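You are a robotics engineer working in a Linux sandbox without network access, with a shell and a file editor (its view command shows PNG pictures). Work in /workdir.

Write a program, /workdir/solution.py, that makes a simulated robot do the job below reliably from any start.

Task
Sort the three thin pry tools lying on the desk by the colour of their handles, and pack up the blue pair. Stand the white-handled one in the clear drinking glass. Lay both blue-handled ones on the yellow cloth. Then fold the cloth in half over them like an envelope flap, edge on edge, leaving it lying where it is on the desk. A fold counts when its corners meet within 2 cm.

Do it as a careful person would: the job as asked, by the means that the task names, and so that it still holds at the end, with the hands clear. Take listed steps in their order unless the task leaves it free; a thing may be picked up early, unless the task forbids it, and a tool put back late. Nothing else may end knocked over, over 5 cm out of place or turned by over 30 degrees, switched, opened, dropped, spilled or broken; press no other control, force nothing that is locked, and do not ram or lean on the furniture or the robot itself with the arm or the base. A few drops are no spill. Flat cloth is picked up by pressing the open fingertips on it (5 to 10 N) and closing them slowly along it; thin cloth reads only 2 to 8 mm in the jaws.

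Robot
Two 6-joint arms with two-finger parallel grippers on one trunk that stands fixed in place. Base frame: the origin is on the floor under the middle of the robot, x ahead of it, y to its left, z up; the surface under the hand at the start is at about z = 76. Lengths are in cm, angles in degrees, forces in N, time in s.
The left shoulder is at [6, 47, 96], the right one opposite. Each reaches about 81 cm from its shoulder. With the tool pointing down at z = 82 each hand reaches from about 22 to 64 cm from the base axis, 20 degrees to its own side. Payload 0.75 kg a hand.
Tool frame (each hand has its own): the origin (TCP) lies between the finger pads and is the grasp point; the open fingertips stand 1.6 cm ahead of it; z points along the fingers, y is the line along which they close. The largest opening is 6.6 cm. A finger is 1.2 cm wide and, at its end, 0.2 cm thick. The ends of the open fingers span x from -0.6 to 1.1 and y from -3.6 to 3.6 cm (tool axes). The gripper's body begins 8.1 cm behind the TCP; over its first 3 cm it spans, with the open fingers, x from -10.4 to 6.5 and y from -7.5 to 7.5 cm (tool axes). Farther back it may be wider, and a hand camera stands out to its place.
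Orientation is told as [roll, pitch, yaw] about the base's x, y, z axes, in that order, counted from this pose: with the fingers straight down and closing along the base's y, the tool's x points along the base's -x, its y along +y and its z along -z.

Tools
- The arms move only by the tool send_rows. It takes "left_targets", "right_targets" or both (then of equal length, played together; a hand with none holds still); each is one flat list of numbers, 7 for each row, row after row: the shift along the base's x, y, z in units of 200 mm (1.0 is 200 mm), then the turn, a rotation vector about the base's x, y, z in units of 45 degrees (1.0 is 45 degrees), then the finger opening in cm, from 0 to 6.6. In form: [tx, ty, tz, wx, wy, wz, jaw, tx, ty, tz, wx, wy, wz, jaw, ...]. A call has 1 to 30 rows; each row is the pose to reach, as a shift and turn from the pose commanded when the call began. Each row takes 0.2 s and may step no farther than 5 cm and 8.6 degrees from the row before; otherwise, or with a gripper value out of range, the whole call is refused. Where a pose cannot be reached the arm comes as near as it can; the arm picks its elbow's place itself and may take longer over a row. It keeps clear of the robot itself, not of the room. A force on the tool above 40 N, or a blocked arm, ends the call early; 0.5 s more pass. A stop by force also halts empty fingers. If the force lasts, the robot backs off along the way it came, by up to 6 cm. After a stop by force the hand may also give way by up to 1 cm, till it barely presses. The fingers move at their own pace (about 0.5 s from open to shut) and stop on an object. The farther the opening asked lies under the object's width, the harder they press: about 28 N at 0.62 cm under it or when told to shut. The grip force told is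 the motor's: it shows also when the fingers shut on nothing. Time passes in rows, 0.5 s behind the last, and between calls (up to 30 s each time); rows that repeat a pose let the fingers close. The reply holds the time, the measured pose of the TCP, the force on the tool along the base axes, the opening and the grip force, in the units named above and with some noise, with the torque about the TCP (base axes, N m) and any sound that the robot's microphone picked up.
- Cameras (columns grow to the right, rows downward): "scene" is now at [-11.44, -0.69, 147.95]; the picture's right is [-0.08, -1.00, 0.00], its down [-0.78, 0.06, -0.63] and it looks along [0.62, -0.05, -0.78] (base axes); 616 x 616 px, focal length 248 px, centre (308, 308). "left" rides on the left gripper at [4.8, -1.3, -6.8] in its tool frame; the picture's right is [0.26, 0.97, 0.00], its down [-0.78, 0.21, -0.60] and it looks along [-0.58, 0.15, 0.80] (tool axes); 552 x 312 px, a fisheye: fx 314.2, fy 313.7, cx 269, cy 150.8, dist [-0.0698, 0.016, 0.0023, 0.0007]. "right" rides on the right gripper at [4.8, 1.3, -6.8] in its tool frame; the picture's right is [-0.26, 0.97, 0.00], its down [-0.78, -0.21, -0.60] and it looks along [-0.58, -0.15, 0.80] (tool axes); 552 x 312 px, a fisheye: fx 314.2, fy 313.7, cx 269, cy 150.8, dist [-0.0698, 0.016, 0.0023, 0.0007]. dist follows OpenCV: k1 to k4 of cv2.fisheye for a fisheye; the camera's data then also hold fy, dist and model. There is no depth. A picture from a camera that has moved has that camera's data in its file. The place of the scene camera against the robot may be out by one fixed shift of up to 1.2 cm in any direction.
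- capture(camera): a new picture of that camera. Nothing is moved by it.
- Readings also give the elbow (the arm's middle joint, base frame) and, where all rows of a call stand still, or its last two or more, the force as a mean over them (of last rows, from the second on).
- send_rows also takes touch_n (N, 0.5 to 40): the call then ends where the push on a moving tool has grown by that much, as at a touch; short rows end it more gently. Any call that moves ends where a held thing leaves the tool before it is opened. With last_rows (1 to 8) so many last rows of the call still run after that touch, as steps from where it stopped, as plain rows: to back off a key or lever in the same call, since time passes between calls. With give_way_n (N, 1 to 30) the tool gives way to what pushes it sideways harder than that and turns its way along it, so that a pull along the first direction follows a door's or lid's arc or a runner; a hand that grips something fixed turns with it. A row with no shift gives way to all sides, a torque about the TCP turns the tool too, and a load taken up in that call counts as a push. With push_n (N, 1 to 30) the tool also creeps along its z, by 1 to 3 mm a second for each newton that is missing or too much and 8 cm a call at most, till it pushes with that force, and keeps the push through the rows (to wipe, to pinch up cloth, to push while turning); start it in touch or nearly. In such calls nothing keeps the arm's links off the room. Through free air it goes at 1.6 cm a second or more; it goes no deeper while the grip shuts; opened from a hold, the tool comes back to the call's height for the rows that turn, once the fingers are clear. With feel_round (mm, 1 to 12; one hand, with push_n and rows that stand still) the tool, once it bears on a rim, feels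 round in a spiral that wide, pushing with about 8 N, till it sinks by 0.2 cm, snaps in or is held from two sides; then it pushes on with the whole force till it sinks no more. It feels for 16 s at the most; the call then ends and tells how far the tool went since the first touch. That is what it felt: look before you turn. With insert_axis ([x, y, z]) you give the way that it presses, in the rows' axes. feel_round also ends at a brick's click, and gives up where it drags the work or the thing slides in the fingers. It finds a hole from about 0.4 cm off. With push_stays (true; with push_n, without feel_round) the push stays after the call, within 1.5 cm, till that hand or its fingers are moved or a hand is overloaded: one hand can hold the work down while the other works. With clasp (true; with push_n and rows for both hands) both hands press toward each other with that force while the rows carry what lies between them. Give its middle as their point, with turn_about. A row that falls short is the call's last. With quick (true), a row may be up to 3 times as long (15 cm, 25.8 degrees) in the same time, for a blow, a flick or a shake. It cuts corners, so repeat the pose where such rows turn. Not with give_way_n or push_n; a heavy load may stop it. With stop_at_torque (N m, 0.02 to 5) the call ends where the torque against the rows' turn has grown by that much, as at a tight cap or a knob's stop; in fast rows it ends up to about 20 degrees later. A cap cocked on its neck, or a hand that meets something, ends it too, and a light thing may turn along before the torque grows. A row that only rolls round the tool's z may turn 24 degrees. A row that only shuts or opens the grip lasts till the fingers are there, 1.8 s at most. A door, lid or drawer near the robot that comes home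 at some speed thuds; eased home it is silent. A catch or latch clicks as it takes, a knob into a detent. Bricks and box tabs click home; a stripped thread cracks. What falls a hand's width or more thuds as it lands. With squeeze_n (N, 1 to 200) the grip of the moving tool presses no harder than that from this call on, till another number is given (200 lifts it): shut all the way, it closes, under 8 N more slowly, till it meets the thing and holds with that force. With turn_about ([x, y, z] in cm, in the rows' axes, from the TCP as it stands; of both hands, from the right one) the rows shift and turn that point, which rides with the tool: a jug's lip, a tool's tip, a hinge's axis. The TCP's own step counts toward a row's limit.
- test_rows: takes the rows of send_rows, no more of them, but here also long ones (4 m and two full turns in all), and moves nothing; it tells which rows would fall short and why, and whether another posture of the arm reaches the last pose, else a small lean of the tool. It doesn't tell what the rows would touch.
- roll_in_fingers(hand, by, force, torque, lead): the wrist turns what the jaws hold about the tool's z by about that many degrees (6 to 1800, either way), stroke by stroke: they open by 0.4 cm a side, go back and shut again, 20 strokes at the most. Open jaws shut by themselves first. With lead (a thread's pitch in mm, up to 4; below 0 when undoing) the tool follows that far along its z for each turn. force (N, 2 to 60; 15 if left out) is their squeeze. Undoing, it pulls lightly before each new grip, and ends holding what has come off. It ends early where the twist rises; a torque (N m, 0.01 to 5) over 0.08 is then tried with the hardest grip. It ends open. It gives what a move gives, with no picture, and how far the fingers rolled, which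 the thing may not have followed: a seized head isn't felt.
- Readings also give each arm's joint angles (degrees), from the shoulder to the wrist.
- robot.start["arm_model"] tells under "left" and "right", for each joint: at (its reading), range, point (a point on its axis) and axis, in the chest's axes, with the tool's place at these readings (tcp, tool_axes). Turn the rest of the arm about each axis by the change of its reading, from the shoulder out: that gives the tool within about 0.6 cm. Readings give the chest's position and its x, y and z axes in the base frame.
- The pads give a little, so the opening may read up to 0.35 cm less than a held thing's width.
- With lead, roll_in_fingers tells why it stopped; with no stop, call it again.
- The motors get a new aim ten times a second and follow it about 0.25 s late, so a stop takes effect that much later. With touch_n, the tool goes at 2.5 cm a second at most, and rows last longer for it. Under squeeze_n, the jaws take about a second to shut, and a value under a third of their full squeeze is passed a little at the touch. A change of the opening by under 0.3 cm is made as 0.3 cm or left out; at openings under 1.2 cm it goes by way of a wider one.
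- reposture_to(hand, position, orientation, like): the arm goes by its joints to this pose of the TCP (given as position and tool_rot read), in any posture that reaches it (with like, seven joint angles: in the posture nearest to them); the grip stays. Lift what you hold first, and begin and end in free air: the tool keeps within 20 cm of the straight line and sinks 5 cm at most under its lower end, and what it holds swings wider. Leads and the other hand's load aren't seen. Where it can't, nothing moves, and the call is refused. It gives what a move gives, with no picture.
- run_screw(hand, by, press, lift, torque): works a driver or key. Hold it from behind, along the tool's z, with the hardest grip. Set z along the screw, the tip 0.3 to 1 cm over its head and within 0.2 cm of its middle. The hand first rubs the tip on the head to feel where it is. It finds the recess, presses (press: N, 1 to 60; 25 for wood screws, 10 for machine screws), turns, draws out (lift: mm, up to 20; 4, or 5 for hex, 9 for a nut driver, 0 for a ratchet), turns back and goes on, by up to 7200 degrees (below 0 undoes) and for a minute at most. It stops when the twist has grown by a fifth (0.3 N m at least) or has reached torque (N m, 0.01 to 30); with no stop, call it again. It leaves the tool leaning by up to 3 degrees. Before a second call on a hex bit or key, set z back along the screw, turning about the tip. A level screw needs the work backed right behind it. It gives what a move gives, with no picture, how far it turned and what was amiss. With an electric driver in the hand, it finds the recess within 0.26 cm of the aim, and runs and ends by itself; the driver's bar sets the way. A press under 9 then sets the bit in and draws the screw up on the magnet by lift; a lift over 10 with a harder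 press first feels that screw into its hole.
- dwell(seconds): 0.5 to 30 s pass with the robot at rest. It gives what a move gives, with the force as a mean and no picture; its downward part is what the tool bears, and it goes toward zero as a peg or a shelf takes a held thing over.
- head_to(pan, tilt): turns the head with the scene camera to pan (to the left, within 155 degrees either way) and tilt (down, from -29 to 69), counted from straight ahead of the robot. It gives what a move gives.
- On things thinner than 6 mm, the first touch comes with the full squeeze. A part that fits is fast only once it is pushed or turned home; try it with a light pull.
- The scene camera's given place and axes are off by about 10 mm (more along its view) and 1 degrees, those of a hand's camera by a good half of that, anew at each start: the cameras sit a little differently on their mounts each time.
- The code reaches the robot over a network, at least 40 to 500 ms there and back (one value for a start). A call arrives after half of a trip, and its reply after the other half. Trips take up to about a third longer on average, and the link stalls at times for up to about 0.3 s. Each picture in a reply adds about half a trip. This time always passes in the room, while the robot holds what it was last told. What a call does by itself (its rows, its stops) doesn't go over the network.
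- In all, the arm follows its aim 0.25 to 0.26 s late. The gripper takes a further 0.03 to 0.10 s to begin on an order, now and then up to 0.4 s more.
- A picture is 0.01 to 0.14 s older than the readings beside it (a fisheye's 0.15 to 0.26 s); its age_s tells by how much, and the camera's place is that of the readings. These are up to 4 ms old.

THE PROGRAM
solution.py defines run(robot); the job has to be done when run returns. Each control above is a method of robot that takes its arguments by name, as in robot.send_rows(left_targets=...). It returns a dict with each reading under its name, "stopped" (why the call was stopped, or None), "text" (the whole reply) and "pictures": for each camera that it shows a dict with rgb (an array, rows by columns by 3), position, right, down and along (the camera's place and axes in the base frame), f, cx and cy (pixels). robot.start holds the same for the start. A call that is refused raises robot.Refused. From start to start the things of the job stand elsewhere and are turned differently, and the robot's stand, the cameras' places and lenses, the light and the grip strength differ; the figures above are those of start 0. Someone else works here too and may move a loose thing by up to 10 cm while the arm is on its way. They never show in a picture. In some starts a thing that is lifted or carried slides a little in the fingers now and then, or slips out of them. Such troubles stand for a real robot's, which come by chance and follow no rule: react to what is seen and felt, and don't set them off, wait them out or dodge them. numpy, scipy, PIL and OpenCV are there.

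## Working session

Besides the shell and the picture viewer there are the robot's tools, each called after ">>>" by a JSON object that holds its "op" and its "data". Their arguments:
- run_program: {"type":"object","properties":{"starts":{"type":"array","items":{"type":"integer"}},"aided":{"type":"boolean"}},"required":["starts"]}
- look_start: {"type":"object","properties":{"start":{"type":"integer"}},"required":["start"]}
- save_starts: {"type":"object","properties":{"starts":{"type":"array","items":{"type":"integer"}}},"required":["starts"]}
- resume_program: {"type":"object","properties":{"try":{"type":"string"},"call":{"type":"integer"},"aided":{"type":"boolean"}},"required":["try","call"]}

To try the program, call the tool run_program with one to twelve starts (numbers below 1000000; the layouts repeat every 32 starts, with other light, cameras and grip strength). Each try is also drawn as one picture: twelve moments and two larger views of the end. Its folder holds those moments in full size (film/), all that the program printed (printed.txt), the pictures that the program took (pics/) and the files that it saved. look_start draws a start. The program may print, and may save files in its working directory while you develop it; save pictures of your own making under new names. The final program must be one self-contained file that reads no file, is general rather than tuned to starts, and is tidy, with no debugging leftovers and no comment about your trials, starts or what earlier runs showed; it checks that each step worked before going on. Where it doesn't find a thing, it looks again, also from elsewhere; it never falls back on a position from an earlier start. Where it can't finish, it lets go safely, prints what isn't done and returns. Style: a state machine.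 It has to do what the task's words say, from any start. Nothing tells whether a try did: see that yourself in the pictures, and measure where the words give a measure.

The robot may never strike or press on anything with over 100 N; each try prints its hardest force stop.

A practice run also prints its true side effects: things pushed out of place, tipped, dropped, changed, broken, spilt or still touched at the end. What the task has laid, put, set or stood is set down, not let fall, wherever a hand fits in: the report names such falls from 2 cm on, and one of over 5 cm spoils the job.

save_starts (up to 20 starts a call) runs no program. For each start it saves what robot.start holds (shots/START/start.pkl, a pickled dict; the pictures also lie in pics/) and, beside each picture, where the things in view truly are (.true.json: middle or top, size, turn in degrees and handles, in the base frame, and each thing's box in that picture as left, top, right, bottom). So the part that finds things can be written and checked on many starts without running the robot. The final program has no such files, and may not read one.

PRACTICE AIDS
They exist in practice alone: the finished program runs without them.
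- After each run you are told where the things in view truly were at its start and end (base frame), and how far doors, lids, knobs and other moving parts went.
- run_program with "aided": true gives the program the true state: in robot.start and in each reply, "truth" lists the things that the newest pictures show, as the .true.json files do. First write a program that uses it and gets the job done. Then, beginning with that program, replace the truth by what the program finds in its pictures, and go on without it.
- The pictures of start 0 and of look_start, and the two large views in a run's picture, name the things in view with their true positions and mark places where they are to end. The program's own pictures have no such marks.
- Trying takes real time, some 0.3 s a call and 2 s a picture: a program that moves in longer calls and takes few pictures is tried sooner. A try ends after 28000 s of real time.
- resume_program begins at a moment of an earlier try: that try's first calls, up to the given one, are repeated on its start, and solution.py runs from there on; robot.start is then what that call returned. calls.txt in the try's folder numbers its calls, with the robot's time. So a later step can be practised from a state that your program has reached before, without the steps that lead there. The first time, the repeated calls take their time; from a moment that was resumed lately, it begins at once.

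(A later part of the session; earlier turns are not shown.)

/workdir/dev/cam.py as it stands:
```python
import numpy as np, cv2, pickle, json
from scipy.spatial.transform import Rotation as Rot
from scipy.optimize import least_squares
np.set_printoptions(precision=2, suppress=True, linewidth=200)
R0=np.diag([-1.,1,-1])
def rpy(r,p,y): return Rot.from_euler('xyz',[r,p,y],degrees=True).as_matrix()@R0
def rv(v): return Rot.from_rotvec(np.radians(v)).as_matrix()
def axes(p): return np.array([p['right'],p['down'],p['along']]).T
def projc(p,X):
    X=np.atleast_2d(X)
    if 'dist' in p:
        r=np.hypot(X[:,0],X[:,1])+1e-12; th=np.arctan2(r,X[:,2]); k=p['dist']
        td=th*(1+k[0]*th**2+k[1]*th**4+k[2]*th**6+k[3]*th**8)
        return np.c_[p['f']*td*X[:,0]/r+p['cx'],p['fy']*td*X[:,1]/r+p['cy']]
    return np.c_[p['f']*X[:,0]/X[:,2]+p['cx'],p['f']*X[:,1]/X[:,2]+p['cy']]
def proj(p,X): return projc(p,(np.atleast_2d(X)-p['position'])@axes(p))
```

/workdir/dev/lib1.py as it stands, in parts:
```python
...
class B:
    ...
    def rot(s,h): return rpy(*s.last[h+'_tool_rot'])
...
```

>>> {"op": "run_program", "data": {"starts": [0,3], "aided": true}}

```text
start 0: the program ran to its end; ended at 51 s after 54 calls; force stops 0; side effects: none; picture: runs/011_start0/film.png
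truly, at the start (base frame, cm): pry tool middle [30.3, 24.0, 76.4], turned -90.0 degrees; beaker top [47.5, 18.4, 77.2], turned -120.0 degrees; pry tool middle [30.3, 19.0, 76.4], turned -90.0 degrees; microfibre cloth middle [40.3, -7.3, 76.3], its own corners [[23.8, 9.7, 76.3], [23.5, -22.7, 76.4], [55.8, -23.5, 76.5], [56.0, 8.7, 76.7]], 100% lying open; pry tool middle [30.3, 14.0, 76.4], turned -90.0 degrees; right desk area top [40.2, -7.2, 76.0], turned -90.0 degrees; rinsing glass middle [47.5, 18.4, 80.6], turned -120.0 degrees; task lamp switch middle [54.6, -26.2, 78.8], slid to 0.0 (shut 0.0, open 0.7); joystick middle [66.9, 14.8, 89.3], turned to -0.0 degrees (shut 0.0, open -12.0); coin button middle [67.9, 27.0, 87.5], slid to -0.0 (shut 0.0, open 0.3); start button middle [64.6, 7.4, 81.1], slid to -0.0 (shut 0.0, open 0.3); select button middle [67.5, 2.4, 81.1], slid to -0.0 (shut 0.0, open 0.3); b button middle [72.7, 3.9, 85.8], slid to -0.0 (shut 0.0, open 0.3); arcade control panel middle [72.1, 8.9, 85.3], turned to -0.0 degrees (shut 0.0, open 75.0); screen link lead middle [78.6, 31.4, 98.8]; a button middle [74.9, 0.8, 86.0], slid to -0.0 (shut 0.0, open 0.3)
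truly, at the end (base frame, cm): pry tool middle [30.3, 24.0, 76.4], turned -90.0 degrees; beaker top [47.5, 18.4, 77.2], turned -120.0 degrees; pry tool middle [30.3, 19.0, 76.4], turned -90.0 degrees; microfibre cloth middle [40.3, -7.3, 76.3], its own corners [[23.8, 9.7, 76.3], [23.5, -22.7, 76.4], [55.8, -23.5, 76.5], [56.0, 8.7, 76.7]], 100% lying open; pry tool middle [30.3, 14.0, 76.4], turned -90.0 degrees; right desk area top [40.2, -7.2, 76.0], turned -90.0 degrees; rinsing glass middle [47.5, 18.4, 80.6], turned -120.0 degrees; task lamp switch middle [54.6, -26.2, 78.8], slid to 0.0 (shut 0.0, open 0.7); start button middle [64.6, 7.4, 81.1], slid to -0.0 (shut 0.0, open 0.3); select button middle [67.5, 2.4, 81.1], slid to -0.0 (shut 0.0, open 0.3); joystick middle [66.9, 14.8, 89.3], turned to -0.0 degrees (shut 0.0, open -12.0); b button middle [72.7, 3.9, 85.8], slid to -0.0 (shut 0.0, open 0.3); arcade control panel middle [72.1, 8.9, 85.3], turned to -0.0 degrees (shut 0.0, open 75.0); a button middle [74.9, 0.8, 86.0], slid to -0.0 (shut 0.0, open 0.3); r button middle [76.2, -2.8, 85.6], slid to -0.0 (shut 0.0, open 0.3); y button middle [75.7, 5.8, 87.4], slid to -0.0 (shut 0.0, open 0.3)
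truly, parts that move: task lamp switch slides from 0 (shut) to 7 (open) mm: 0 at the start, 0 to 0 on the way, 0 at the end; joystick turns from 0 (shut) to -12 (open) degrees: -0 at the start, -0 to -0 on the way, -0 at the end; coin button slides from 0 (shut) to 3 (open) mm: -0 at the start, -0 to -0 on the way, -0 at the end; start button slides from 0 (shut) to 3 (open) mm: -0 at the start, -0 to -0 on the way, -0 at the end; select button slides from 0 (shut) to 3 (open) mm: -0 at the start, -0 to -0 on the way, -0 at the end; b button slides from 0 (shut) to 3 (open) mm: -0 at the start, -0 to -0 on the way, -0 at the end; arcade control panel turns from 0 (shut) to 75 (open) degrees: -0 at the start, -0 to -0 on the way, -0 at the end; a button slides from 0 (shut) to 3 (open) mm: -0 at the start, -0 to -0 on the way, -0 at the end

start 3: the program ran to its end; ended at 80 s after 54 calls; force stops 0; side effects: none; picture: runs/011_start3/film.png
truly, at the start (base frame, cm): pry tool middle [30.3, 24.0, 76.4], turned -90.0 degrees; beaker top [42.7, 26.3, 77.2], turned -88.0 degrees; pry tool middle [30.3, 19.0, 76.4], turned -90.0 degrees; microfibre cloth middle [40.3, -7.3, 76.3], its own corners [[23.8, 9.7, 76.3], [23.5, -22.7, 76.4], [55.8, -23.5, 76.5], [56.0, 8.8, 76.7]], 100% lying open; pry tool middle [30.3, 14.0, 76.4], turned -90.0 degrees; right desk area top [40.2, -7.2, 76.0], turned -90.0 degrees; rinsing glass middle [42.7, 26.3, 80.6], turned -88.0 degrees; task lamp switch middle [54.6, -26.2, 78.8], slid to 0.0 (shut 0.0, open 0.7); start button middle [64.6, 7.4, 81.1], slid to -0.0 (shut 0.0, open 0.3); joystick middle [66.9, 14.8, 89.3], turned to -0.0 degrees (shut 0.0, open -12.0); select button middle [67.5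, 2.5, 81.1], slid to -0.0 (shut 0.0, open 0.3); coin button middle [67.9, 27.0, 87.5], slid to -0.0 (shut 0.0, open 0.3); b button middle [72.7, 3.9, 85.8], slid to -0.0 (shut 0.0, open 0.3); arcade control panel middle [72.1, 8.9, 85.3], turned to -0.0 degrees (shut 0.0, open 75.0); a button middle [74.9, 0.8, 86.0], slid to -0.0 (shut 0.0, open 0.3); r button middle [76.2, -2.8, 85.6], slid to -0.0 (shut 0.0, open 0.3)
truly, at the end (base frame, cm): pry tool middle [30.3, 24.0, 76.4], turned -90.0 degrees; beaker top [42.7, 26.3, 77.2], turned -88.0 degrees; pry tool middle [30.3, 19.0, 76.4], turned -90.0 degrees; microfibre cloth middle [40.3, -7.3, 76.3], its own corners [[23.8, 9.7, 76.3], [23.5, -22.7, 76.4], [55.8, -23.5, 76.5], [56.0, 8.8, 76.7]], 100% lying open; pry tool middle [30.3, 14.0, 76.4], turned -90.0 degrees; right desk area top [40.2, -7.2, 76.0], turned -90.0 degrees; task lamp switch middle [54.6, -26.2, 78.8], slid to 0.0 (shut 0.0, open 0.7); start button middle [64.6, 7.4, 81.1], slid to -0.0 (shut 0.0, open 0.3); select button middle [67.5, 2.5, 81.1], slid to -0.0 (shut 0.0, open 0.3); rinsing glass middle [42.7, 26.3, 80.6], turned -88.0 degrees; joystick middle [66.9, 14.8, 89.3], turned to -0.0 degrees (shut 0.0, open -12.0); b button middle [72.7, 3.9, 85.8], slid to -0.0 (shut 0.0, open 0.3); arcade control panel middle [72.1, 8.9, 85.3], turned to -0.0 degrees (shut 0.0, open 75.0); a button middle [74.9, 0.8, 86.0], slid to -0.0 (shut 0.0, open 0.3); r button middle [76.2, -2.8, 85.6], slid to -0.0 (shut 0.0, open 0.3); y button middle [75.7, 5.8, 87.4], slid to -0.0 (shut 0.0, open 0.3)
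truly, parts that move: task lamp switch slides from 0 (shut) to 7 (open) mm: 0 at the start, 0 to 0 on the way, 0 at the end; start button slides from 0 (shut) to 3 (open) mm: -0 at the start, -0 to -0 on the way, -0 at the end; joystick turns from 0 (shut) to -12 (open) degrees: -0 at the start, -0 to -0 on the way, -0 at the end; select button slides from 0 (shut) to 3 (open) mm: -0 at the start, -0 to -0 on the way, -0 at the end; coin button slides from 0 (shut) to 3 (open) mm: -0 at the start, -0 to -0 on the way, -0 at the end; b button slides from 0 (shut) to 3 (open) mm: -0 at the start, -0 to -0 on the way, -0 at the end; arcade control panel turns from 0 (shut) to 75 (open) degrees: -0 at the start, -0 to -0 on the way, -0 at the end; a button slides from 0 (shut) to 3 (open) mm: -0 at the start, -0 to -0 on the way, -0 at the end
```

```bash
cd /workdir && cat >> dev/cam.py <<'E'
def rays_cam(p,uv):
    uv=np.atleast_2d(uv).astype(float)
    x=(uv[:,0]-p['cx'])/p['f']; y=(uv[:,1]-p['cy'])/p.get('fy',p['f'])
    if 'dist' not in p:
        v=np.c_[x,y,np.ones(len(x))]; return v/np.linalg.norm(v,axis=1)[:,None]
    td=np.hypot(x,y)+1e-12; th=td.copy(); k=p['dist']
    for _ in range(8): th=td/(1+k[0]*th**2+k[1]*th**4+k[2]*th**6+k[3]*th**8)
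    return np.c_[np.sin(th)*x/td,np.sin(th)*y/td,np.cos(th)]
E
cat > dev/t2.py <<'E'
import sys,glob; sys.path.insert(0,'dev')
from cam import *
from scipy.sparse import lil_matrix
run=sys.argv[1]; h='right'
D=[pickle.load(open(f,'rb')) for f in sorted(glob.glob(run+'/cap*right.pkl'))]
P=[d['pictures'][h] for d in D]
mx=np.max([p['rgb'].max(2) for p in P],0); free=cv2.erode((mx>150).astype(np.uint8),np.ones((11,11)))
sift=cv2.SIFT_create(contrastThreshold=0.02); F=[]
for p in P:
    g=cv2.cvtColor(p['rgb'],cv2.COLOR_RGB2GRAY); k,d=sift.detectAndCompute(g,free); F.append((np.array([x.pt for x in k]),d))
bf=cv2.BFMatcher(); M=[]
for i in range(len(P)):
    for j in range(i+1,len(P)):
        m=[a for a,b in bf.knnMatch(F[i][1],F[j][1],k=2) if a.distance<0.7*b.distance]
        if len(m)<8 or np.linalg.norm(P[i]['position']-P[j]['position'])<3: continue
        a=rays_cam(P[i],F[i][0][[x.queryIdx for x in m]]); b=rays_cam(P[j],F[j][0][[x.trainIdx for x in m]])
        M.append((i,j,a[:60],b[:60]))
B=[]
for i,d in enumerate(D):
    for t in d['truth']:
        if 'box' in t and ('button' in t['name'] or 'switch' in t['name']):
            bx=t['box']
            if min(bx[:2])>1 and bx[2]<550 and bx[3]<310: B.append((i,np.array(t['centre']),rays_cam(P[i],[(bx[0]+bx[2])/2,(bx[1]+bx[3])/2])[0]))
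print(len(M),len(B))
Rt=[rpy(*d[h+'_tool_rot']) for d in D]; Pt=[np.array(d[h+'_position']) for d in D]
def poses(x):
    out=[]
    for i,p in enumerate(P):
        dR=rv(Rt[i]@x[3+6*i:6+6*i]); c=Pt[i]+x[6+6*i:9+6*i]+dR@(p['position']+Rt[i]@x[:3]-Pt[i])
        out.append((dR@axes(p),c))
    return out
def res(x):
    Q=poses(x); r=[]
    for i,j,a,b in M:
        A=a@Q[i][0].T; Bb=b@Q[j][0].T; t=Q[j][1]-Q[i][1]; t/=np.linalg.norm(t)
        n=np.cross(t,A); r.append(314*np.sum(n*Bb,1)/np.maximum(np.linalg.norm(n,axis=1),0.2))
    for i,X,a in B:
        v=(X-Q[i][1])@Q[i][0]; r.append(314*(v/np.linalg.norm(v)-a)*0.5)
    y=x[3:].reshape(-1,6); r+=[x[:3]/0.5,y[:,:3].ravel()/5,y[:,3:].ravel()/0.5]
    return np.concatenate(r)
x=np.zeros(3+6*len(P))
for sc in (10,2,0.7): x=least_squares(res,x,loss='cauchy',f_scale=sc,max_nfev=12).x
print('cam off',x[:3],'med res',np.median(abs(res(x))))
for i,d in enumerate(D): print(Pt[i].round(0),d[h+'_tool_rot'],'rot(tool)',x[3+6*i:6+6*i].round(1),'pos',x[6+6*i:9+6*i].round(1),sum(1 for b in B if b[0]==i),sum(len(m[2]) for m in M if i in m[:2]))
E
time python3 dev/t2.py runs/011_start0; python3 dev/t2.py runs/011_start3
```

```text
270 0
cam off [-0.22  0.36 -0.23] med res 0.4428695189276077
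[ 35.  -5. 100.] [-0.2, 0.0, -0.1] rot(tool) [-0.2  0.1 -2.3] pos [ 0.   0.  -0.1] 0 812
[ 42.  -5. 100.] [0.3, -0.2, 0.0] rot(tool) [-0.4 -0.  -2.4] pos [ 0.1 -0.2  0.1] 0 1310
[ 42. -15.  99.] [-0.6, 1.0, 0.0] rot(tool) [-0.8 -1.1 -2.3] pos [-0.1 -0.3 -0.6] 0 1277
[ 35. -15. 100.] [-0.5, 0.7, -0.1] rot(tool) [-0.5 -0.5 -2.2] pos [-0.   0.  -0.4] 0 1304
[ 35. -15.  91.] [0.9, -0.6, -0.2] rot(tool) [ 0.2 -0.6 -1.7] pos [ 0.   0.2 -0.3] 0 1125
[35. -5. 90.] [0.4, -0.1, -0.1] rot(tool) [ 0.   0.4 -1.9] pos [0.1 0.  0.1] 0 1153
[44. -5. 90.] [0.1, -14.7, 0.2] rot(tool) [ 0.3 -0.  -1.9] pos [-0.1 -0.3 -0. ] 0 1201
[45. -5. 83.] [0.8, -15.3, 0.3] rot(tool) [ 0.3  0.8 -1.8] pos [ 0.  -0.4  0.5] 0 981
[45. -5. 88.] [-1.5, -13.7, 0.8] rot(tool) [ 0.3  0.2 -1.9] pos [-0.  -0.2  0.1] 0 1190
[ 53. -20.  87.] [-1.0, -9.4, -19.4] rot(tool) [-3.1 -5.9 -2.2] pos [ 0.4 -1.2 -2.8] 0 710
[ 50. -15.  87.] [0.6, -8.2, 29.8] rot(tool) [ 0.7 -1.2 -1.6] pos [-0.1 -0.2 -0. ] 0 1085
[ 50. -15.  88.] [1.9, 0.0, 69.6] rot(tool) [ 4.9 -5.1 -3.6] pos [-0.  -0.7 -2.5] 0 884
[40. -0. 90.] [0.3, -17.8, 40.3] rot(tool) [ 0.6 -0.6 -1.7] pos [-0.1  0.1  0.1] 0 1218
[26.  7. 90.] [-0.1, -15.4, 0.5] rot(tool) [ 0.9  2.5 -2.7] pos [0.  0.1 1.2] 0 577
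[26.  7. 90.] [0.0, -1.2, -29.3] rot(tool) [11.3 -9.4 20.8] pos [10.2 13.7 -8.6] 0 263
[ 26. -20.  90.] [-0.1, -14.9, 0.1] rot(tool) [ 0.4  0.7 -1.4] pos [-0.3  0.4  0.3] 0 554
[ 26. -20.  91.] [1.0, -0.4, 30.0] rot(tool) [-4.7  5.2 -4.5] pos [ 2.3 -1.8  4.6] 0 390
[ 35.  -5. 100.] [0.5, -0.3, 0.0] rot(tool) [-0.3  0.1 -2.3] pos [-0.  0. -0.] 0 793
[35. -5. 99.] [-1.0, -24.3, 1.0] rot(tool) [ 0.6  0.5 -2.1] pos [-0.2  0.1 -0. ] 0 1169
[ 35.  -5. 100.] [0.3, -0.4, 0.3] rot(tool) [-0.4 -0.1 -2.2] pos [-0.  -0.  -0.1] 0 778
[ 35.  -5. 100.] [0.2, 14.5, -0.1] rot(tool) [-0.6 -0.2 -2.3] pos [ 0.2  0.1 -0.2] 0 852
[35. -5. 99.] [-0.8, 0.9, -0.1] rot(tool) [-0.3  0.3 -2.2] pos [0.  0.1 0.1] 0 768
[35. -5. 99.] [-0.2, 1.7, 29.6] rot(tool) [-0.5  0.  -2.2] pos [0.1 0.3 0.3] 0 843
[35. -5. 99.] [-0.9, 0.7, 0.0] rot(tool) [-0.2  0.2 -2.3] pos [ 0.   0.1 -0. ] 0 741
[35. -5. 99.] [-1.4, -0.4, -30.1] rot(tool) [ 0.3  0.6 -2.2] pos [-0.  -0.1 -0.1] 0 978
[35. -5. 99.] [-1.1, 0.7, -0.1] rot(tool) [-0.1  0.3 -2.2] pos [0.  0.1 0.1] 0 774
247 0
cam off [-0.08 -0.31  1.09] med res 0.3486246785225981
[35. -5. 99.] [-0.6, 0.4, 0.0] rot(tool) [ 0.2 -0.  -0.1] pos [-0.3  0.2 -0.2] 0 611
[ 42.  -5. 100.] [0.5, -0.2, 0.0] rot(tool) [-0.1 -0.2 -1.1] pos [-0.3  0.2  0.3] 0 1184
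[ 42. -15.  99.] [-0.7, 1.2, 0.0] rot(tool) [-1.1 -0.6 -0.3] pos [ 0.  -0.   0.1] 0 1161
[ 35. -15.  99.] [-0.6, 1.0, 0.1] rot(tool) [-0.5 -0.1  0.1] pos [-0.1 -0.  -0.1] 0 1106
[ 35. -15.  91.] [1.1, -0.6, 0.0] rot(tool) [-0.4 -0.2  0.7] pos [ 0.6 -0.3 -0.2] 0 713
[35. -5. 90.] [0.7, -0.2, 0.0] rot(tool) [-0.   0.7  0.7] pos [ 0.5 -0.   0.1] 0 1018
[45. -5. 90.] [0.4, -14.8, 0.2] rot(tool) [-0.2  0.2  0.6] pos [0.6 0.1 0.3] 0 1104
[45. -5. 83.] [1.0, -15.4, 0.2] rot(tool) [-0.2 -0.1  1.1] pos [ 1.2 -0.2  0.1] 0 638
[45. -5. 88.] [-1.5, -13.6, 0.5] rot(tool) [-0.2 -0.1  0.8] pos [ 0.8 -0.1  0. ] 0 1078
[ 52. -20.  87.] [-1.1, -9.3, -19.3] rot(tool) [-1.9 -0.7  0.8] pos [ 1.3 -0.   0.6] 0 443
[ 50. -15.  86.] [0.7, -7.6, 30.0] rot(tool) [-0.5 -0.7  0.5] pos [0.9 0.1 0.7] 0 622
[ 50. -15.  88.] [1.8, -0.1, 69.8] rot(tool) [ 0.6 -0.8  0.1] pos [0.3 0.  0.7] 0 674
[40. -0. 90.] [0.4, -17.9, 40.4] rot(tool) [0.2 0.6 0.5] pos [ 0.2 -0.1 -0. ] 0 1055
[26.  7. 90.] [0.5, -15.3, 0.5] rot(tool) [ 1.3  1.5 -0.6] pos [-0.1 -0.8 -0.1] 0 332
[26.  7. 90.] [0.1, -1.1, -29.5] rot(tool) [6.3 4.4 6.2] pos [-2.7  7.3  6.3] 0 154
[ 26. -20.  90.] [-0.4, -14.8, 0.4] rot(tool) [-0.9  2.4  3.5] pos [ 0.5 -0.3  1.1] 0 176
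[ 26. -20.  91.] [0.9, -0.4, 30.1] rot(tool) [-6.8  5.7  3.7] pos [1.  0.1 5.4] 0 180
[ 35.  -5. 101.] [0.7, -0.3, 0.2] rot(tool) [ 0.1 -0.1 -0.3] pos [-0.4  0.1 -0.2] 0 667
[35. -5. 99.] [-1.4, -24.2, 1.2] rot(tool) [ 0.4 -0.2  0.6] pos [-0.1 -0.2 -0.6] 0 1090
[ 35.  -5. 101.] [0.5, -0.6, 0.2] rot(tool) [ 0.   0.  -0.4] pos [-0.4 -0.  -0.1] 0 689
[ 35.  -5. 101.] [0.5, 14.6, 0.0] rot(tool) [ 0.1  1.5 -0.8] pos [0.3 0.1 0.9] 0 938
[35. -5. 99.] [-1.0, 1.0, 0.3] rot(tool) [ 0.2  0.3 -0.1] pos [-0.2  0.1 -0. ] 0 688
[35. -5. 99.] [0.0, 1.6, 30.1] rot(tool) [ 0.3  0.3 -0.2] pos [-0.6  0.1 -0.1] 0 741
[35. -5. 99.] [-0.7, 1.0, 0.3] rot(tool) [ 0.1  0.  -0.2] pos [-0.3  0.1 -0.2] 0 687
[35. -5. 99.] [-1.6, -0.7, -29.6] rot(tool) [-0.1 -0.1 -0.2] pos [-0.  -0.1 -0.2] 0 839
[35. -5. 99.] [-1.0, 0.8, -0.2] rot(tool) [ 0.   0.2 -0.2] pos [-0.3  0.1 -0. ] 0 688
real	0m43.284s
user	0m51.634s
sys	0m0.335s
```

```bash
cd /workdir; ls; ls dev runs | head -80; cat dev/lib1.py
```

```text
dev
pics
runs
shots
solution.py
start0
dev:
a.png
cam.py
e1.py
e2.py
e3.py
e4.py
e5.py
e6.py
lib0.py
lib1.py
m0.png
m1.png
m2.png
mont.py
quiet.py
summ.py
t1.py
t2.py
tick

runs:
003_start11
004_start0
005_start0
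006_start0
007_start0
007_start32
007_start64
008_start0
008_start32
008_start64
009_start0
009_start32
009_start64
010_start0
010_start32
010_start64
010_start96
011_start0
011_start3
import time, pickle, json
import numpy as np, cv2
from scipy.spatial.transform import Rotation as Rot
np.set_printoptions(precision=2, suppress=True, linewidth=200)
R0=np.diag([-1.,1,-1])
def rpy(r,p,y): return Rot.from_euler('xyz',[r,p,y],degrees=True).as_matrix()@R0
def rv(v): return Rot.from_rotvec(np.radians(v)).as_matrix()
def lg(R): return np.degrees(Rot.from_matrix(R).as_rotvec())
class B:
    def __init__(s,robot):
        s.r=robot; s.last=dict(robot.start); s.n=0
        s.jaw={h:min(6.6,s.last[h+'_finger_gap']) for h in ('left','right')}
        s.cp={h:s.pos(h) for h in s.jaw}; s.cR={h:s.rot(h) for h in s.jaw}
    def pos(s,h): return np.array(s.last[h+'_position'],float)
    def rot(s,h): return rpy(*s.last[h+'_tool_rot'])
    def show(s,h,tag=''):
        l=s.last
        for k in ([h] if h in s.jaw else s.jaw):
            print(f"{tag:8s} t={l['time_s']:.1f} {k[0]} p={l[k+'_position']} lag={s.pos(k)-s.cp[k]} r={l[k+'_tool_rot']} F={l.get(k+'_mean force',l[k+'_ft_force'])} gap={l[k+'_finger_gap']} ff={l[k+'_finger_force']} {l['stopped'] or ''}")
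    def play(s,paths,**kw):
        N=max(len(p) for p in paths.values())
        for i in range(0,N,30):
            a={}
            for h,P in paths.items():
                P=(P+[P[-1]]*(N-len(P)))[i:i+30]
                a[h+'_targets']=[float(x) for p,R,j in P for x in np.r_[(p-s.cp[h])/20,lg(R@s.cR[h].T)/45,j]]
                s.cp[h],s.cR[h],s.jaw[h]=P[-1]
            s.last=dict(s.r.send_rows(**a,**kw))
            if s.last['stopped']:
                print('STOP',s.last['stopped'])
                for h in paths: s.cp[h],s.cR[h]=s.pos(h),s.rot(h)
                break
    def line(s,h,p,R=None,jaw=None,speed=3.,turn=7.,n=None,frm=None):
        p0,Ra,j0=frm or (s.cp[h],s.cR[h],s.jaw[h])
        p=p0 if p is None else np.array(p,float); R=Ra if R is None else R; jaw=j0 if jaw is None else jaw
        w=lg(R@Ra.T)
        n=n or max(1,int(np.ceil(np.linalg.norm(p-p0)/speed)),int(np.ceil(np.linalg.norm(w)/turn)))
        return [(p0+(p-p0)*k/n,rv(w*k/n)@Ra,j0+(jaw-j0)*k/n) for k in range(1,n+1)]
    def go(s,h,p,R=None,jaw=None,hold=0,kw={},**k):
        P=s.line(h,p,R,jaw,**k); s.play({h:P+[P[-1]]*hold},**kw)
    def by(s,h,d,**k): s.go(h,s.cp[h]+d,**k)
    def cap(s,c,tag=''):
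        r=s.r.capture(camera=c); s.truth=r.get('truth')
        pickle.dump({**s.last,**r},open(f'cap_{s.n:02d}_{tag}_{c}.pkl','wb')); s.n+=1
        return r
    def cloth(s,tag=''):
        s.cap('scene',tag)
        for t in s.truth:
            if 'cloth' in t['name']: print('CLOTH',tag,t['own_corners'],'top',t['top_z'],'open',t['lies_open'],{k:v for k,v in t.items() if k not in('own_corners','top_z','lies_open','name','corners')}); return t
import os
def ticket():
    for i in range(100):
        try: os.mkdir(f'/workdir/dev/tick/{i}'); return i
        except FileExistsError: pass
def unit(v): v=np.array(v,float); return v/np.linalg.norm(v)
def lean(az,tilt,spin=0):
    "fingers point toward azimuth az, tilted from vertical; camera on the trailing side"
    return rv([0,0,az])@rpy(0,-tilt,0)@rv([0,0,spin])
def press(b,h,force=7,step=0.3,maxn=14):
    b.by(h,[0,0,-step],hold=2); f0=b.last[h+'_mean force'][2]; lag0=b.pos(h)[2]-b.cp[h][2]
    for i in range(maxn):
        b.by(h,[0,0,-step],hold=2); f=b.last[h+'_mean force'][2]; lag=b.pos(h)[2]-b.cp[h][2]
        if f-f0>force-1.5: break
        if lag-lag0<0.08: f0=min(f,f0+0.5); lag0=lag
    b.show(h,'pressed'); print('   press f',round(f-f0,1),'lag',round(lag-lag0,2),'steps',i)
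def tipdrop(R):
    "height of the TCP over the lowest fingertip point"
    return max(-(R@np.array([x,0,1.6]))[2] for x in (-0.1,0.4))
def pinch(b,h,xy,R,jaw=2.5,force=7,z=76.25):
    tip=R@np.array([0,0,1.6]); p=np.array([xy[0]-tip[0],xy[1]-tip[1],z+tipdrop(R)])
    b.go(h,p+[0,0,7],R,jaw=jaw); b.go(h,p+[0,0,2],speed=1.5)
    e=p-b.pos(h); b.go(h,b.cp[h]+[e[0],e[1],e[2]+0.9],speed=0.5)
    press(b,h,force); b.cap(h,'pressed')
    P=[(b.cp[h],b.cR[h],j) for j in list(np.arange(jaw-0.4,1.19,-0.4))+[0,0,0,0]]; b.play({h:P}); b.show(h,'shut'); b.cap(h,'shut')
def carry(b,h,xy,R,height,zend,over=0,speed=1.0):
    tip=R@np.array([0,0,1.6]); p1=np.array([xy[0]-tip[0],xy[1]-tip[1],zend+tipdrop(R)])
    p0=b.pos(h); Ra=b.cR[h]; w=lg(R@Ra.T); P=[]
    n=int(np.linalg.norm(p1-p0)*1.5/speed)
    for k in range(1,n+1):
        s=k/n; u=0.5*s+0.25*(1-np.cos(np.pi*s))
        P.append((p0+(p1-p0)*u+[0,0,height*np.sin(np.pi*s)**0.8+0.01 if k<n else 0],rv(w*u)@Ra,0))
    for i in range(3):
        b.play({h:P[i*n//3:(i+1)*n//3]}); b.show(h,'carry'); b.cloth('carry')
    e=p1-b.pos(h); b.go(h,b.cp[h]+e,speed=0.5); b.show(h,'there'); b.cap(h,'there')
def err(t):
    c=np.array(t['own_corners']); print('ERR left',(c[3]-c[0])[:2],'right',(c[2]-c[1])[:2], np.linalg.norm(c[3]-c[0]).round(1),np.linalg.norm(c[2]-c[1]).round(1))
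```

```bash
cd /workdir; cat dev/e4.py; cat dev/quiet.py; cat dev/cam.py; cat dev/mont.py
```

```text
PAR=[dict(d=2.5,jaw=2.5,H=10,t1=20,az1=-45,H2=8,t2=20,az2=45,bow=0),
     dict(d=2.5,jaw=2.5,H=10,t1=20,az1=-45,H2=12,t2=20,az2=45,bow=4),
     dict(d=2.5,jaw=2.5,H=10,t1=20,az1=-45,H2=5,t2=20,az2=0,bow=4),
     dict(d=2.5,jaw=2.5,H=10,t1=20,az1=0,H2=10,t2=0,az2=90,bow=8)]
def carry(b,h,xy,R,height,zend,bow=0,speed=1.0):
    tip=R@np.array([0,0,1.6]); p1=np.array([xy[0]-tip[0],xy[1]-tip[1],zend+tipdrop(R)])
    p0=b.pos(h); Ra=b.cR[h]; w=lg(R@Ra.T); P=[]
    n=int(np.linalg.norm(p1-p0)*1.5/speed)
    side=unit([-(p1-p0)[1],(p1-p0)[0],0])*-1
    for k in range(1,n+1):
        s=k/n; u=0.5*s+0.25*(1-np.cos(np.pi*s)); sn=max(np.sin(np.pi*s),0)
        P.append((p0+(p1-p0)*u+[0,0,height*sn**0.8]+side*bow*sn,rv(w*u)@Ra,0))
    for i in range(3):
        b.play({h:P[i*n//3:(i+1)*n//3]}); b.cap('scene')
    e=p1-b.pos(h); b.go(h,b.cp[h]+e,speed=0.5); b.show(h,'there'); b.cloth('there')
def run(robot):
    k=ticket(); q=PAR[k]; print(k,q)
    b=B(robot); h='right'
    b.go('left',[25,40,105],rpy(0,0,0))
    c=np.array(b.cloth()['own_corners'])[:,:2]; d=q['d']/2**.5
    pinch(b,h,c[2]+[-d,d],lean(-45,10),q['jaw'])
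    carry(b,h,c[1]+[d,d],lean(q['az1'],q['t1']),q['H'],77.2)
    b.go(h,None,jaw=3,n=4,hold=1); b.by(h,[0,0,8],speed=1.5)
    b.go(h,[35,-15,95],rpy(0,0,0)); t=b.cloth('first'); err(t); c=np.array(t['own_corners'])[:,:2]
    pinch(b,h,c[3]+[-q['d'],0],lean(5,15),q['jaw'])
    carry(b,h,c[0]+[d,-d],lean(q['az2'],q['t2']),q['H2'],77.2,q['bow'])
    b.go(h,None,jaw=3,n=4,hold=1); b.by(h,[0,0,8],speed=1.5)
    b.go(h,[25,-35,100],rpy(0,0,0)); t=b.cloth('second'); err(t)

_run=run
def run(robot):
    import sys
    with open('log.txt','w') as f:
        o=sys.stdout; sys.stdout=f
        try: _run(robot)
        finally: sys.stdout=o
import numpy as np, cv2, pickle, json
from scipy.spatial.transform import Rotation as Rot
from scipy.optimize import least_squares
np.set_printoptions(precision=2, suppress=True, linewidth=200)
R0=np.diag([-1.,1,-1])
def rpy(r,p,y): return Rot.from_euler('xyz',[r,p,y],degrees=True).as_matrix()@R0
def rv(v): return Rot.from_rotvec(np.radians(v)).as_matrix()
def axes(p): return np.array([p['right'],p['down'],p['along']]).T
def projc(p,X):
    X=np.atleast_2d(X)
    if 'dist' in p:
        r=np.hypot(X[:,0],X[:,1])+1e-12; th=np.arctan2(r,X[:,2]); k=p['dist']
        td=th*(1+k[0]*th**2+k[1]*th**4+k[2]*th**6+k[3]*th**8)
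        return np.c_[p['f']*td*X[:,0]/r+p['cx'],p['fy']*td*X[:,1]/r+p['cy']]
    return np.c_[p['f']*X[:,0]/X[:,2]+p['cx'],p['f']*X[:,1]/X[:,2]+p['cy']]
def proj(p,X): return projc(p,(np.atleast_2d(X)-p['position'])@axes(p))
def rays_cam(p,uv):
    uv=np.atleast_2d(uv).astype(float)
    x=(uv[:,0]-p['cx'])/p['f']; y=(uv[:,1]-p['cy'])/p.get('fy',p['f'])
    if 'dist' not in p:
        v=np.c_[x,y,np.ones(len(x))]; return v/np.linalg.norm(v,axis=1)[:,None]
    td=np.hypot(x,y)+1e-12; th=td.copy(); k=p['dist']
    for _ in range(8): th=td/(1+k[0]*th**2+k[1]*th**4+k[2]*th**6+k[3]*th**8)
    return np.c_[np.sin(th)*x/td,np.sin(th)*y/td,np.cos(th)]
import sys, glob, cv2, numpy as np, os
def mont(files,out,cols=3,scale=1.0,crop=(255,385,205,435)):
    ims=[]
    for f in files:
        im=cv2.imread(f)
        if crop is not None and im.shape[0]==616: im=im[crop[0]:crop[1],crop[2]:crop[3]]
        k=min(552/im.shape[1],312/im.shape[0])*scale
        im=cv2.resize(im,None,fx=k,fy=k,interpolation=cv2.INTER_CUBIC if k>1 else cv2.INTER_AREA)
        c=np.zeros((int(312*scale)+1,int(552*scale)+1,3),np.uint8); c[:im.shape[0],:im.shape[1]]=im
        cv2.putText(c,os.path.basename(f)[:-4],(3,14),0,0.5,(0,0,255),1); ims.append(c)
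    while len(ims)%cols: ims.append(np.zeros_like(ims[0]))
    cv2.imwrite(out,np.vstack([np.hstack(ims[i:i+cols]) for i in range(0,len(ims),cols)]))
if __name__=='__main__':
    mont(sys.argv[3:],'dev/a.png',int(sys.argv[1]),float(sys.argv[2]))
```

View /workdir/start0/pics/000_scene.png

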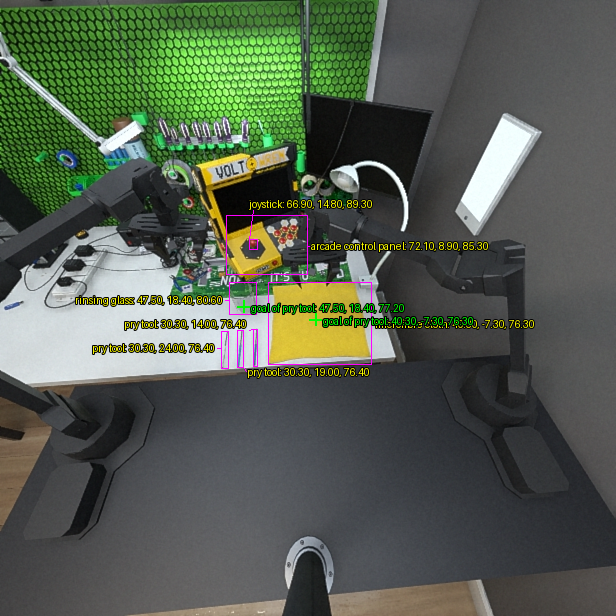

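```bash
cd /workdir; cat shots/0/pics/000_scene.true.json | python3 -c "
import json,sys
d=json.load(sys.stdin)
for t in (d if isinstance(d,list) else d.get('things',d)): print(t)
"; cat runs/010_start0/log.txt | cut -c1-260; ls runs/010_start0 runs/010_start0/film
```

```text
{'name': 'pry tool', 'centre': [30.3, 24.0, 76.4], 'size': [0.7, 0.7, 13.5], 'yaw': -90.0, 'tilt': 90, 'foot_top_z': [76.0, 76.7], 'box': [221, 331, 228, 368]}
{'name': 'beaker', 'top': [47.5, 18.4, 77.2], 'size': [4.9, 4.9], 'yaw': -120.0}
{'name': 'pry tool', 'centre': [30.3, 19.0, 76.4], 'size': [0.7, 0.7, 13.5], 'yaw': -90.0, 'tilt': 90, 'foot_top_z': [76.0, 76.7], 'box': [237, 330, 243, 367]}
{'name': 'microfibre cloth', 'centre': [40.3, -7.3, 76.3], 'corners': [[55.8, -23.5, 76.5], [56.0, 8.7, 76.7], [23.8, 9.7, 76.3], [23.5, -22.7, 76.4]], 'top_z': 76.8, 'own_corners': [[23.8, 9.7, 76.3], [23.5, -22.7, 76.4], [55.8, -23.5, 76.5], [56.0, 8.7, 76.7]], 'lies_open': 1.0, 'box': [268, 282, 371, 364]}
{'name': 'pry tool', 'centre': [30.3, 14.0, 76.4], 'size': [0.7, 0.7, 13.5], 'yaw': -90.0, 'tilt': 90, 'foot_top_z': [76.0, 76.7], 'box': [253, 329, 257, 366]}
{'name': 'right desk area', 'top': [40.2, -7.2, 76.0], 'size': [35.0, 34.2], 'yaw': -90.0}
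{'name': 'rinsing glass', 'centre': [47.5, 18.4, 80.6], 'size': [8.0, 7.8, 9.2], 'yaw': -120.0, 'tilt': 0, 'foot_top_z': [76.0, 85.2], 'box': [229, 282, 256, 314]}
{'name': 'task lamp switch', 'centre': [54.6, -26.2, 78.8], 'handles': [[54.6, -26.2, 78.9]], 'moves': 'slides', 'axis': [1.0, 0.0, 0.0], 'now': 0.0, 'shut_open': [0.0, 0.7]}
{'name': 'joystick', 'centre': [66.9, 14.8, 89.3], 'handles': [[66.6, 14.6, 90.0]], 'moves': 'turns', 'axis': [-0.5, 0.87, 0.0], 'pivot': [68.6, 15.8, 84.9], 'now': -0.0, 'shut_open': [0.0, -12.0], 'box': [249, 239, 257, 249]}
{'name': 'coin button', 'centre': [67.9, 27.0, 87.5], 'handles': [[67.7, 27.3, 87.5]], 'moves': 'slides', 'axis': [0.5, -0.87, 0.0], 'now': -0.0, 'shut_open': [0.0, 0.3]}
{'name': 'start button', 'centre': [64.6, 7.4, 81.1], 'handles': [[64.3, 7.2, 81.1]], 'moves': 'slides', 'axis': [0.87, 0.5, 0.0], 'now': -0.0, 'shut_open': [0.0, 0.3]}
{'name': 'select button', 'centre': [67.5, 2.4, 81.1], 'handles': [[67.2, 2.3, 81.1]], 'moves': 'slides', 'axis': [0.87, 0.5, 0.0], 'now': -0.0, 'shut_open': [0.0, 0.3]}
{'name': 'b button', 'centre': [72.7, 3.9, 85.8], 'handles': [[72.6, 3.8, 86.1]], 'moves': 'slides', 'axis': [0.35, 0.2, -0.91], 'now': -0.0, 'shut_open': [0.0, 0.3]}
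{'name': 'arcade control panel', 'centre': [72.1, 8.9, 85.3], 'moves': 'turns', 'axis': [0.5, -0.87, 0.0], 'pivot': [66.6, 4.9, 82.1], 'now': -0.0, 'shut_open': [0.0, 75.0], 'box': [226, 215, 307, 274]}
{'name': 'screen link lead', 'centre': [78.6, 31.4, 98.8], 'corners': [[78.4, 33.3, 98.7], [78.3, 33.4, 97.9], [77.6, 28.6, 94.0], [78.3, 29.0, 94.0]], 'top_z': 104.0}
{'name': 'a button', 'centre': [74.9, 0.8, 86.0], 'handles': [[74.8, 0.7, 86.3]], 'moves': 'slides', 'axis': [0.35, 0.2, -0.91], 'now': -0.0, 'shut_open': [0.0, 0.3]}
2 {'d': 2.5, 'jaw': 2.5, 'H': 10, 't1': 20, 'az1': -45, 'H2': 5, 't2': 20, 'az2': 0, 'bow': 4}
CLOTH  [[23.8, 9.7, 76.3], [23.5, -22.7, 76.4], [55.8, -23.5, 76.5], [56.0, 8.7, 76.7]] top 76.8 open 1.0 {'centre': [40.3, -7.3, 76.3]}
pressed  t=12.5 r p=[53.88, -21.56, 78.18] lag=[-0.18  0.13  1.42] r=[1.2, -10.8, -44.7] F=[1.09, 1.97, 12.59] gap=2.55 ff=0.9 
   press f 7.7 lag 0.64 steps 2
shut     t=20.0 r p=[53.96, -21.6, 78.2] lag=[-0.1   0.09  1.44] r=[1.0, -10.8, -44.8] F=[-15.83, -8.74, 11.77] gap=0.48 ff=7.5 
there    t=32.1 r p=[24.85, -20.55, 78.91] lag=[0.06 0.09 1.25] r=[1.1, -20.9, -45.1] F=[2.5, 4.0, 6.8] gap=0.41 ff=6.0 
CLOTH there [[24.2, 9.5, 76.3], [23.6, -22.7, 76.3], [26.6, -22.5, 78.2], [48.2, -4.3, 76.5]] top 78.9 open 0.55 {'centre': [33.1, -8.6, 76.8]}
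CLOTH first [[24.2, 9.6, 76.3], [23.8, -22.6, 76.4], [22.9, -22.5, 79.5], [48.3, -4.3, 76.5]] top 79.5 open 0.55 {'centre': [33.2, -8.5, 76.8]}
ERR left [ 24.1 -13.9] right [-0.9  0.1] 27.8 3.2
pressed  t=48.5 r p=[45.47, -4.28, 77.96] lag=[-0.05 -0.12  1.42] r=[1.1, -15.9, 5.0] F=[-6.78, -8.34, 11.45] gap=2.41 ff=0.6 
   press f 6.6 lag 0.89 steps 3
shut     t=55.7 r p=[45.58, -4.17, 77.93] lag=[ 0.06 -0.01  1.39] r=[1.0, -16.1, 5.2] F=[-10.87, -14.11, 10.83] gap=0.37 ff=3.3 
there    t=66.1 r p=[25.01, 7.83, 79.26] lag=[ 0.08 -0.57  0.1 ] r=[-0.3, -20.5, 0.5] F=[-4.4, -25.0, 2.2] gap=0.18 ff=28.5 
CLOTH there [[20.5, 9.7, 76.0], [24.3, -22.5, 76.4], [36.3, -17.0, 78.0], [26.8, 8.4, 79.2]] top 79.2 open 0.47 {'centre': [30.3, -5.3, 76.8]}
CLOTH second [[20.5, 9.6, 75.8], [24.3, -22.5, 76.4], [36.3, -17.0, 78.0], [21.9, 10.9, 79.0]] top 79.3 open 0.47 {'centre': [30.2, -5.3, 76.8]}
ERR left [1.4 1.3] right [12.   5.5] 3.7 13.3
runs/010_start0:
calls.txt
cap_00__scene.pkl
cap_01_pressed_right.pkl
cap_02_shut_right.pkl
cap_03__scene.pkl
cap_04__scene.pkl
cap_05__scene.pkl
cap_06_there_scene.pkl
cap_07_first_scene.pkl
cap_08_pressed_right.pkl
cap_09_shut_right.pkl
cap_10__scene.pkl
cap_11__scene.pkl
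cap_12__scene.pkl
cap_13_there_scene.pkl
cap_14_second_scene.pkl
film
film.png
log.txt
pics
printed.txt
solution.py

runs/010_start0/film:
00_0s.png
01_8s.png
02_20s.png
03_27s.png
04_32s.png
05_38s.png
06_44s.png
07_56s.png
08_62s.png
09_66s.png
10_73s.png
11_74s.png
```

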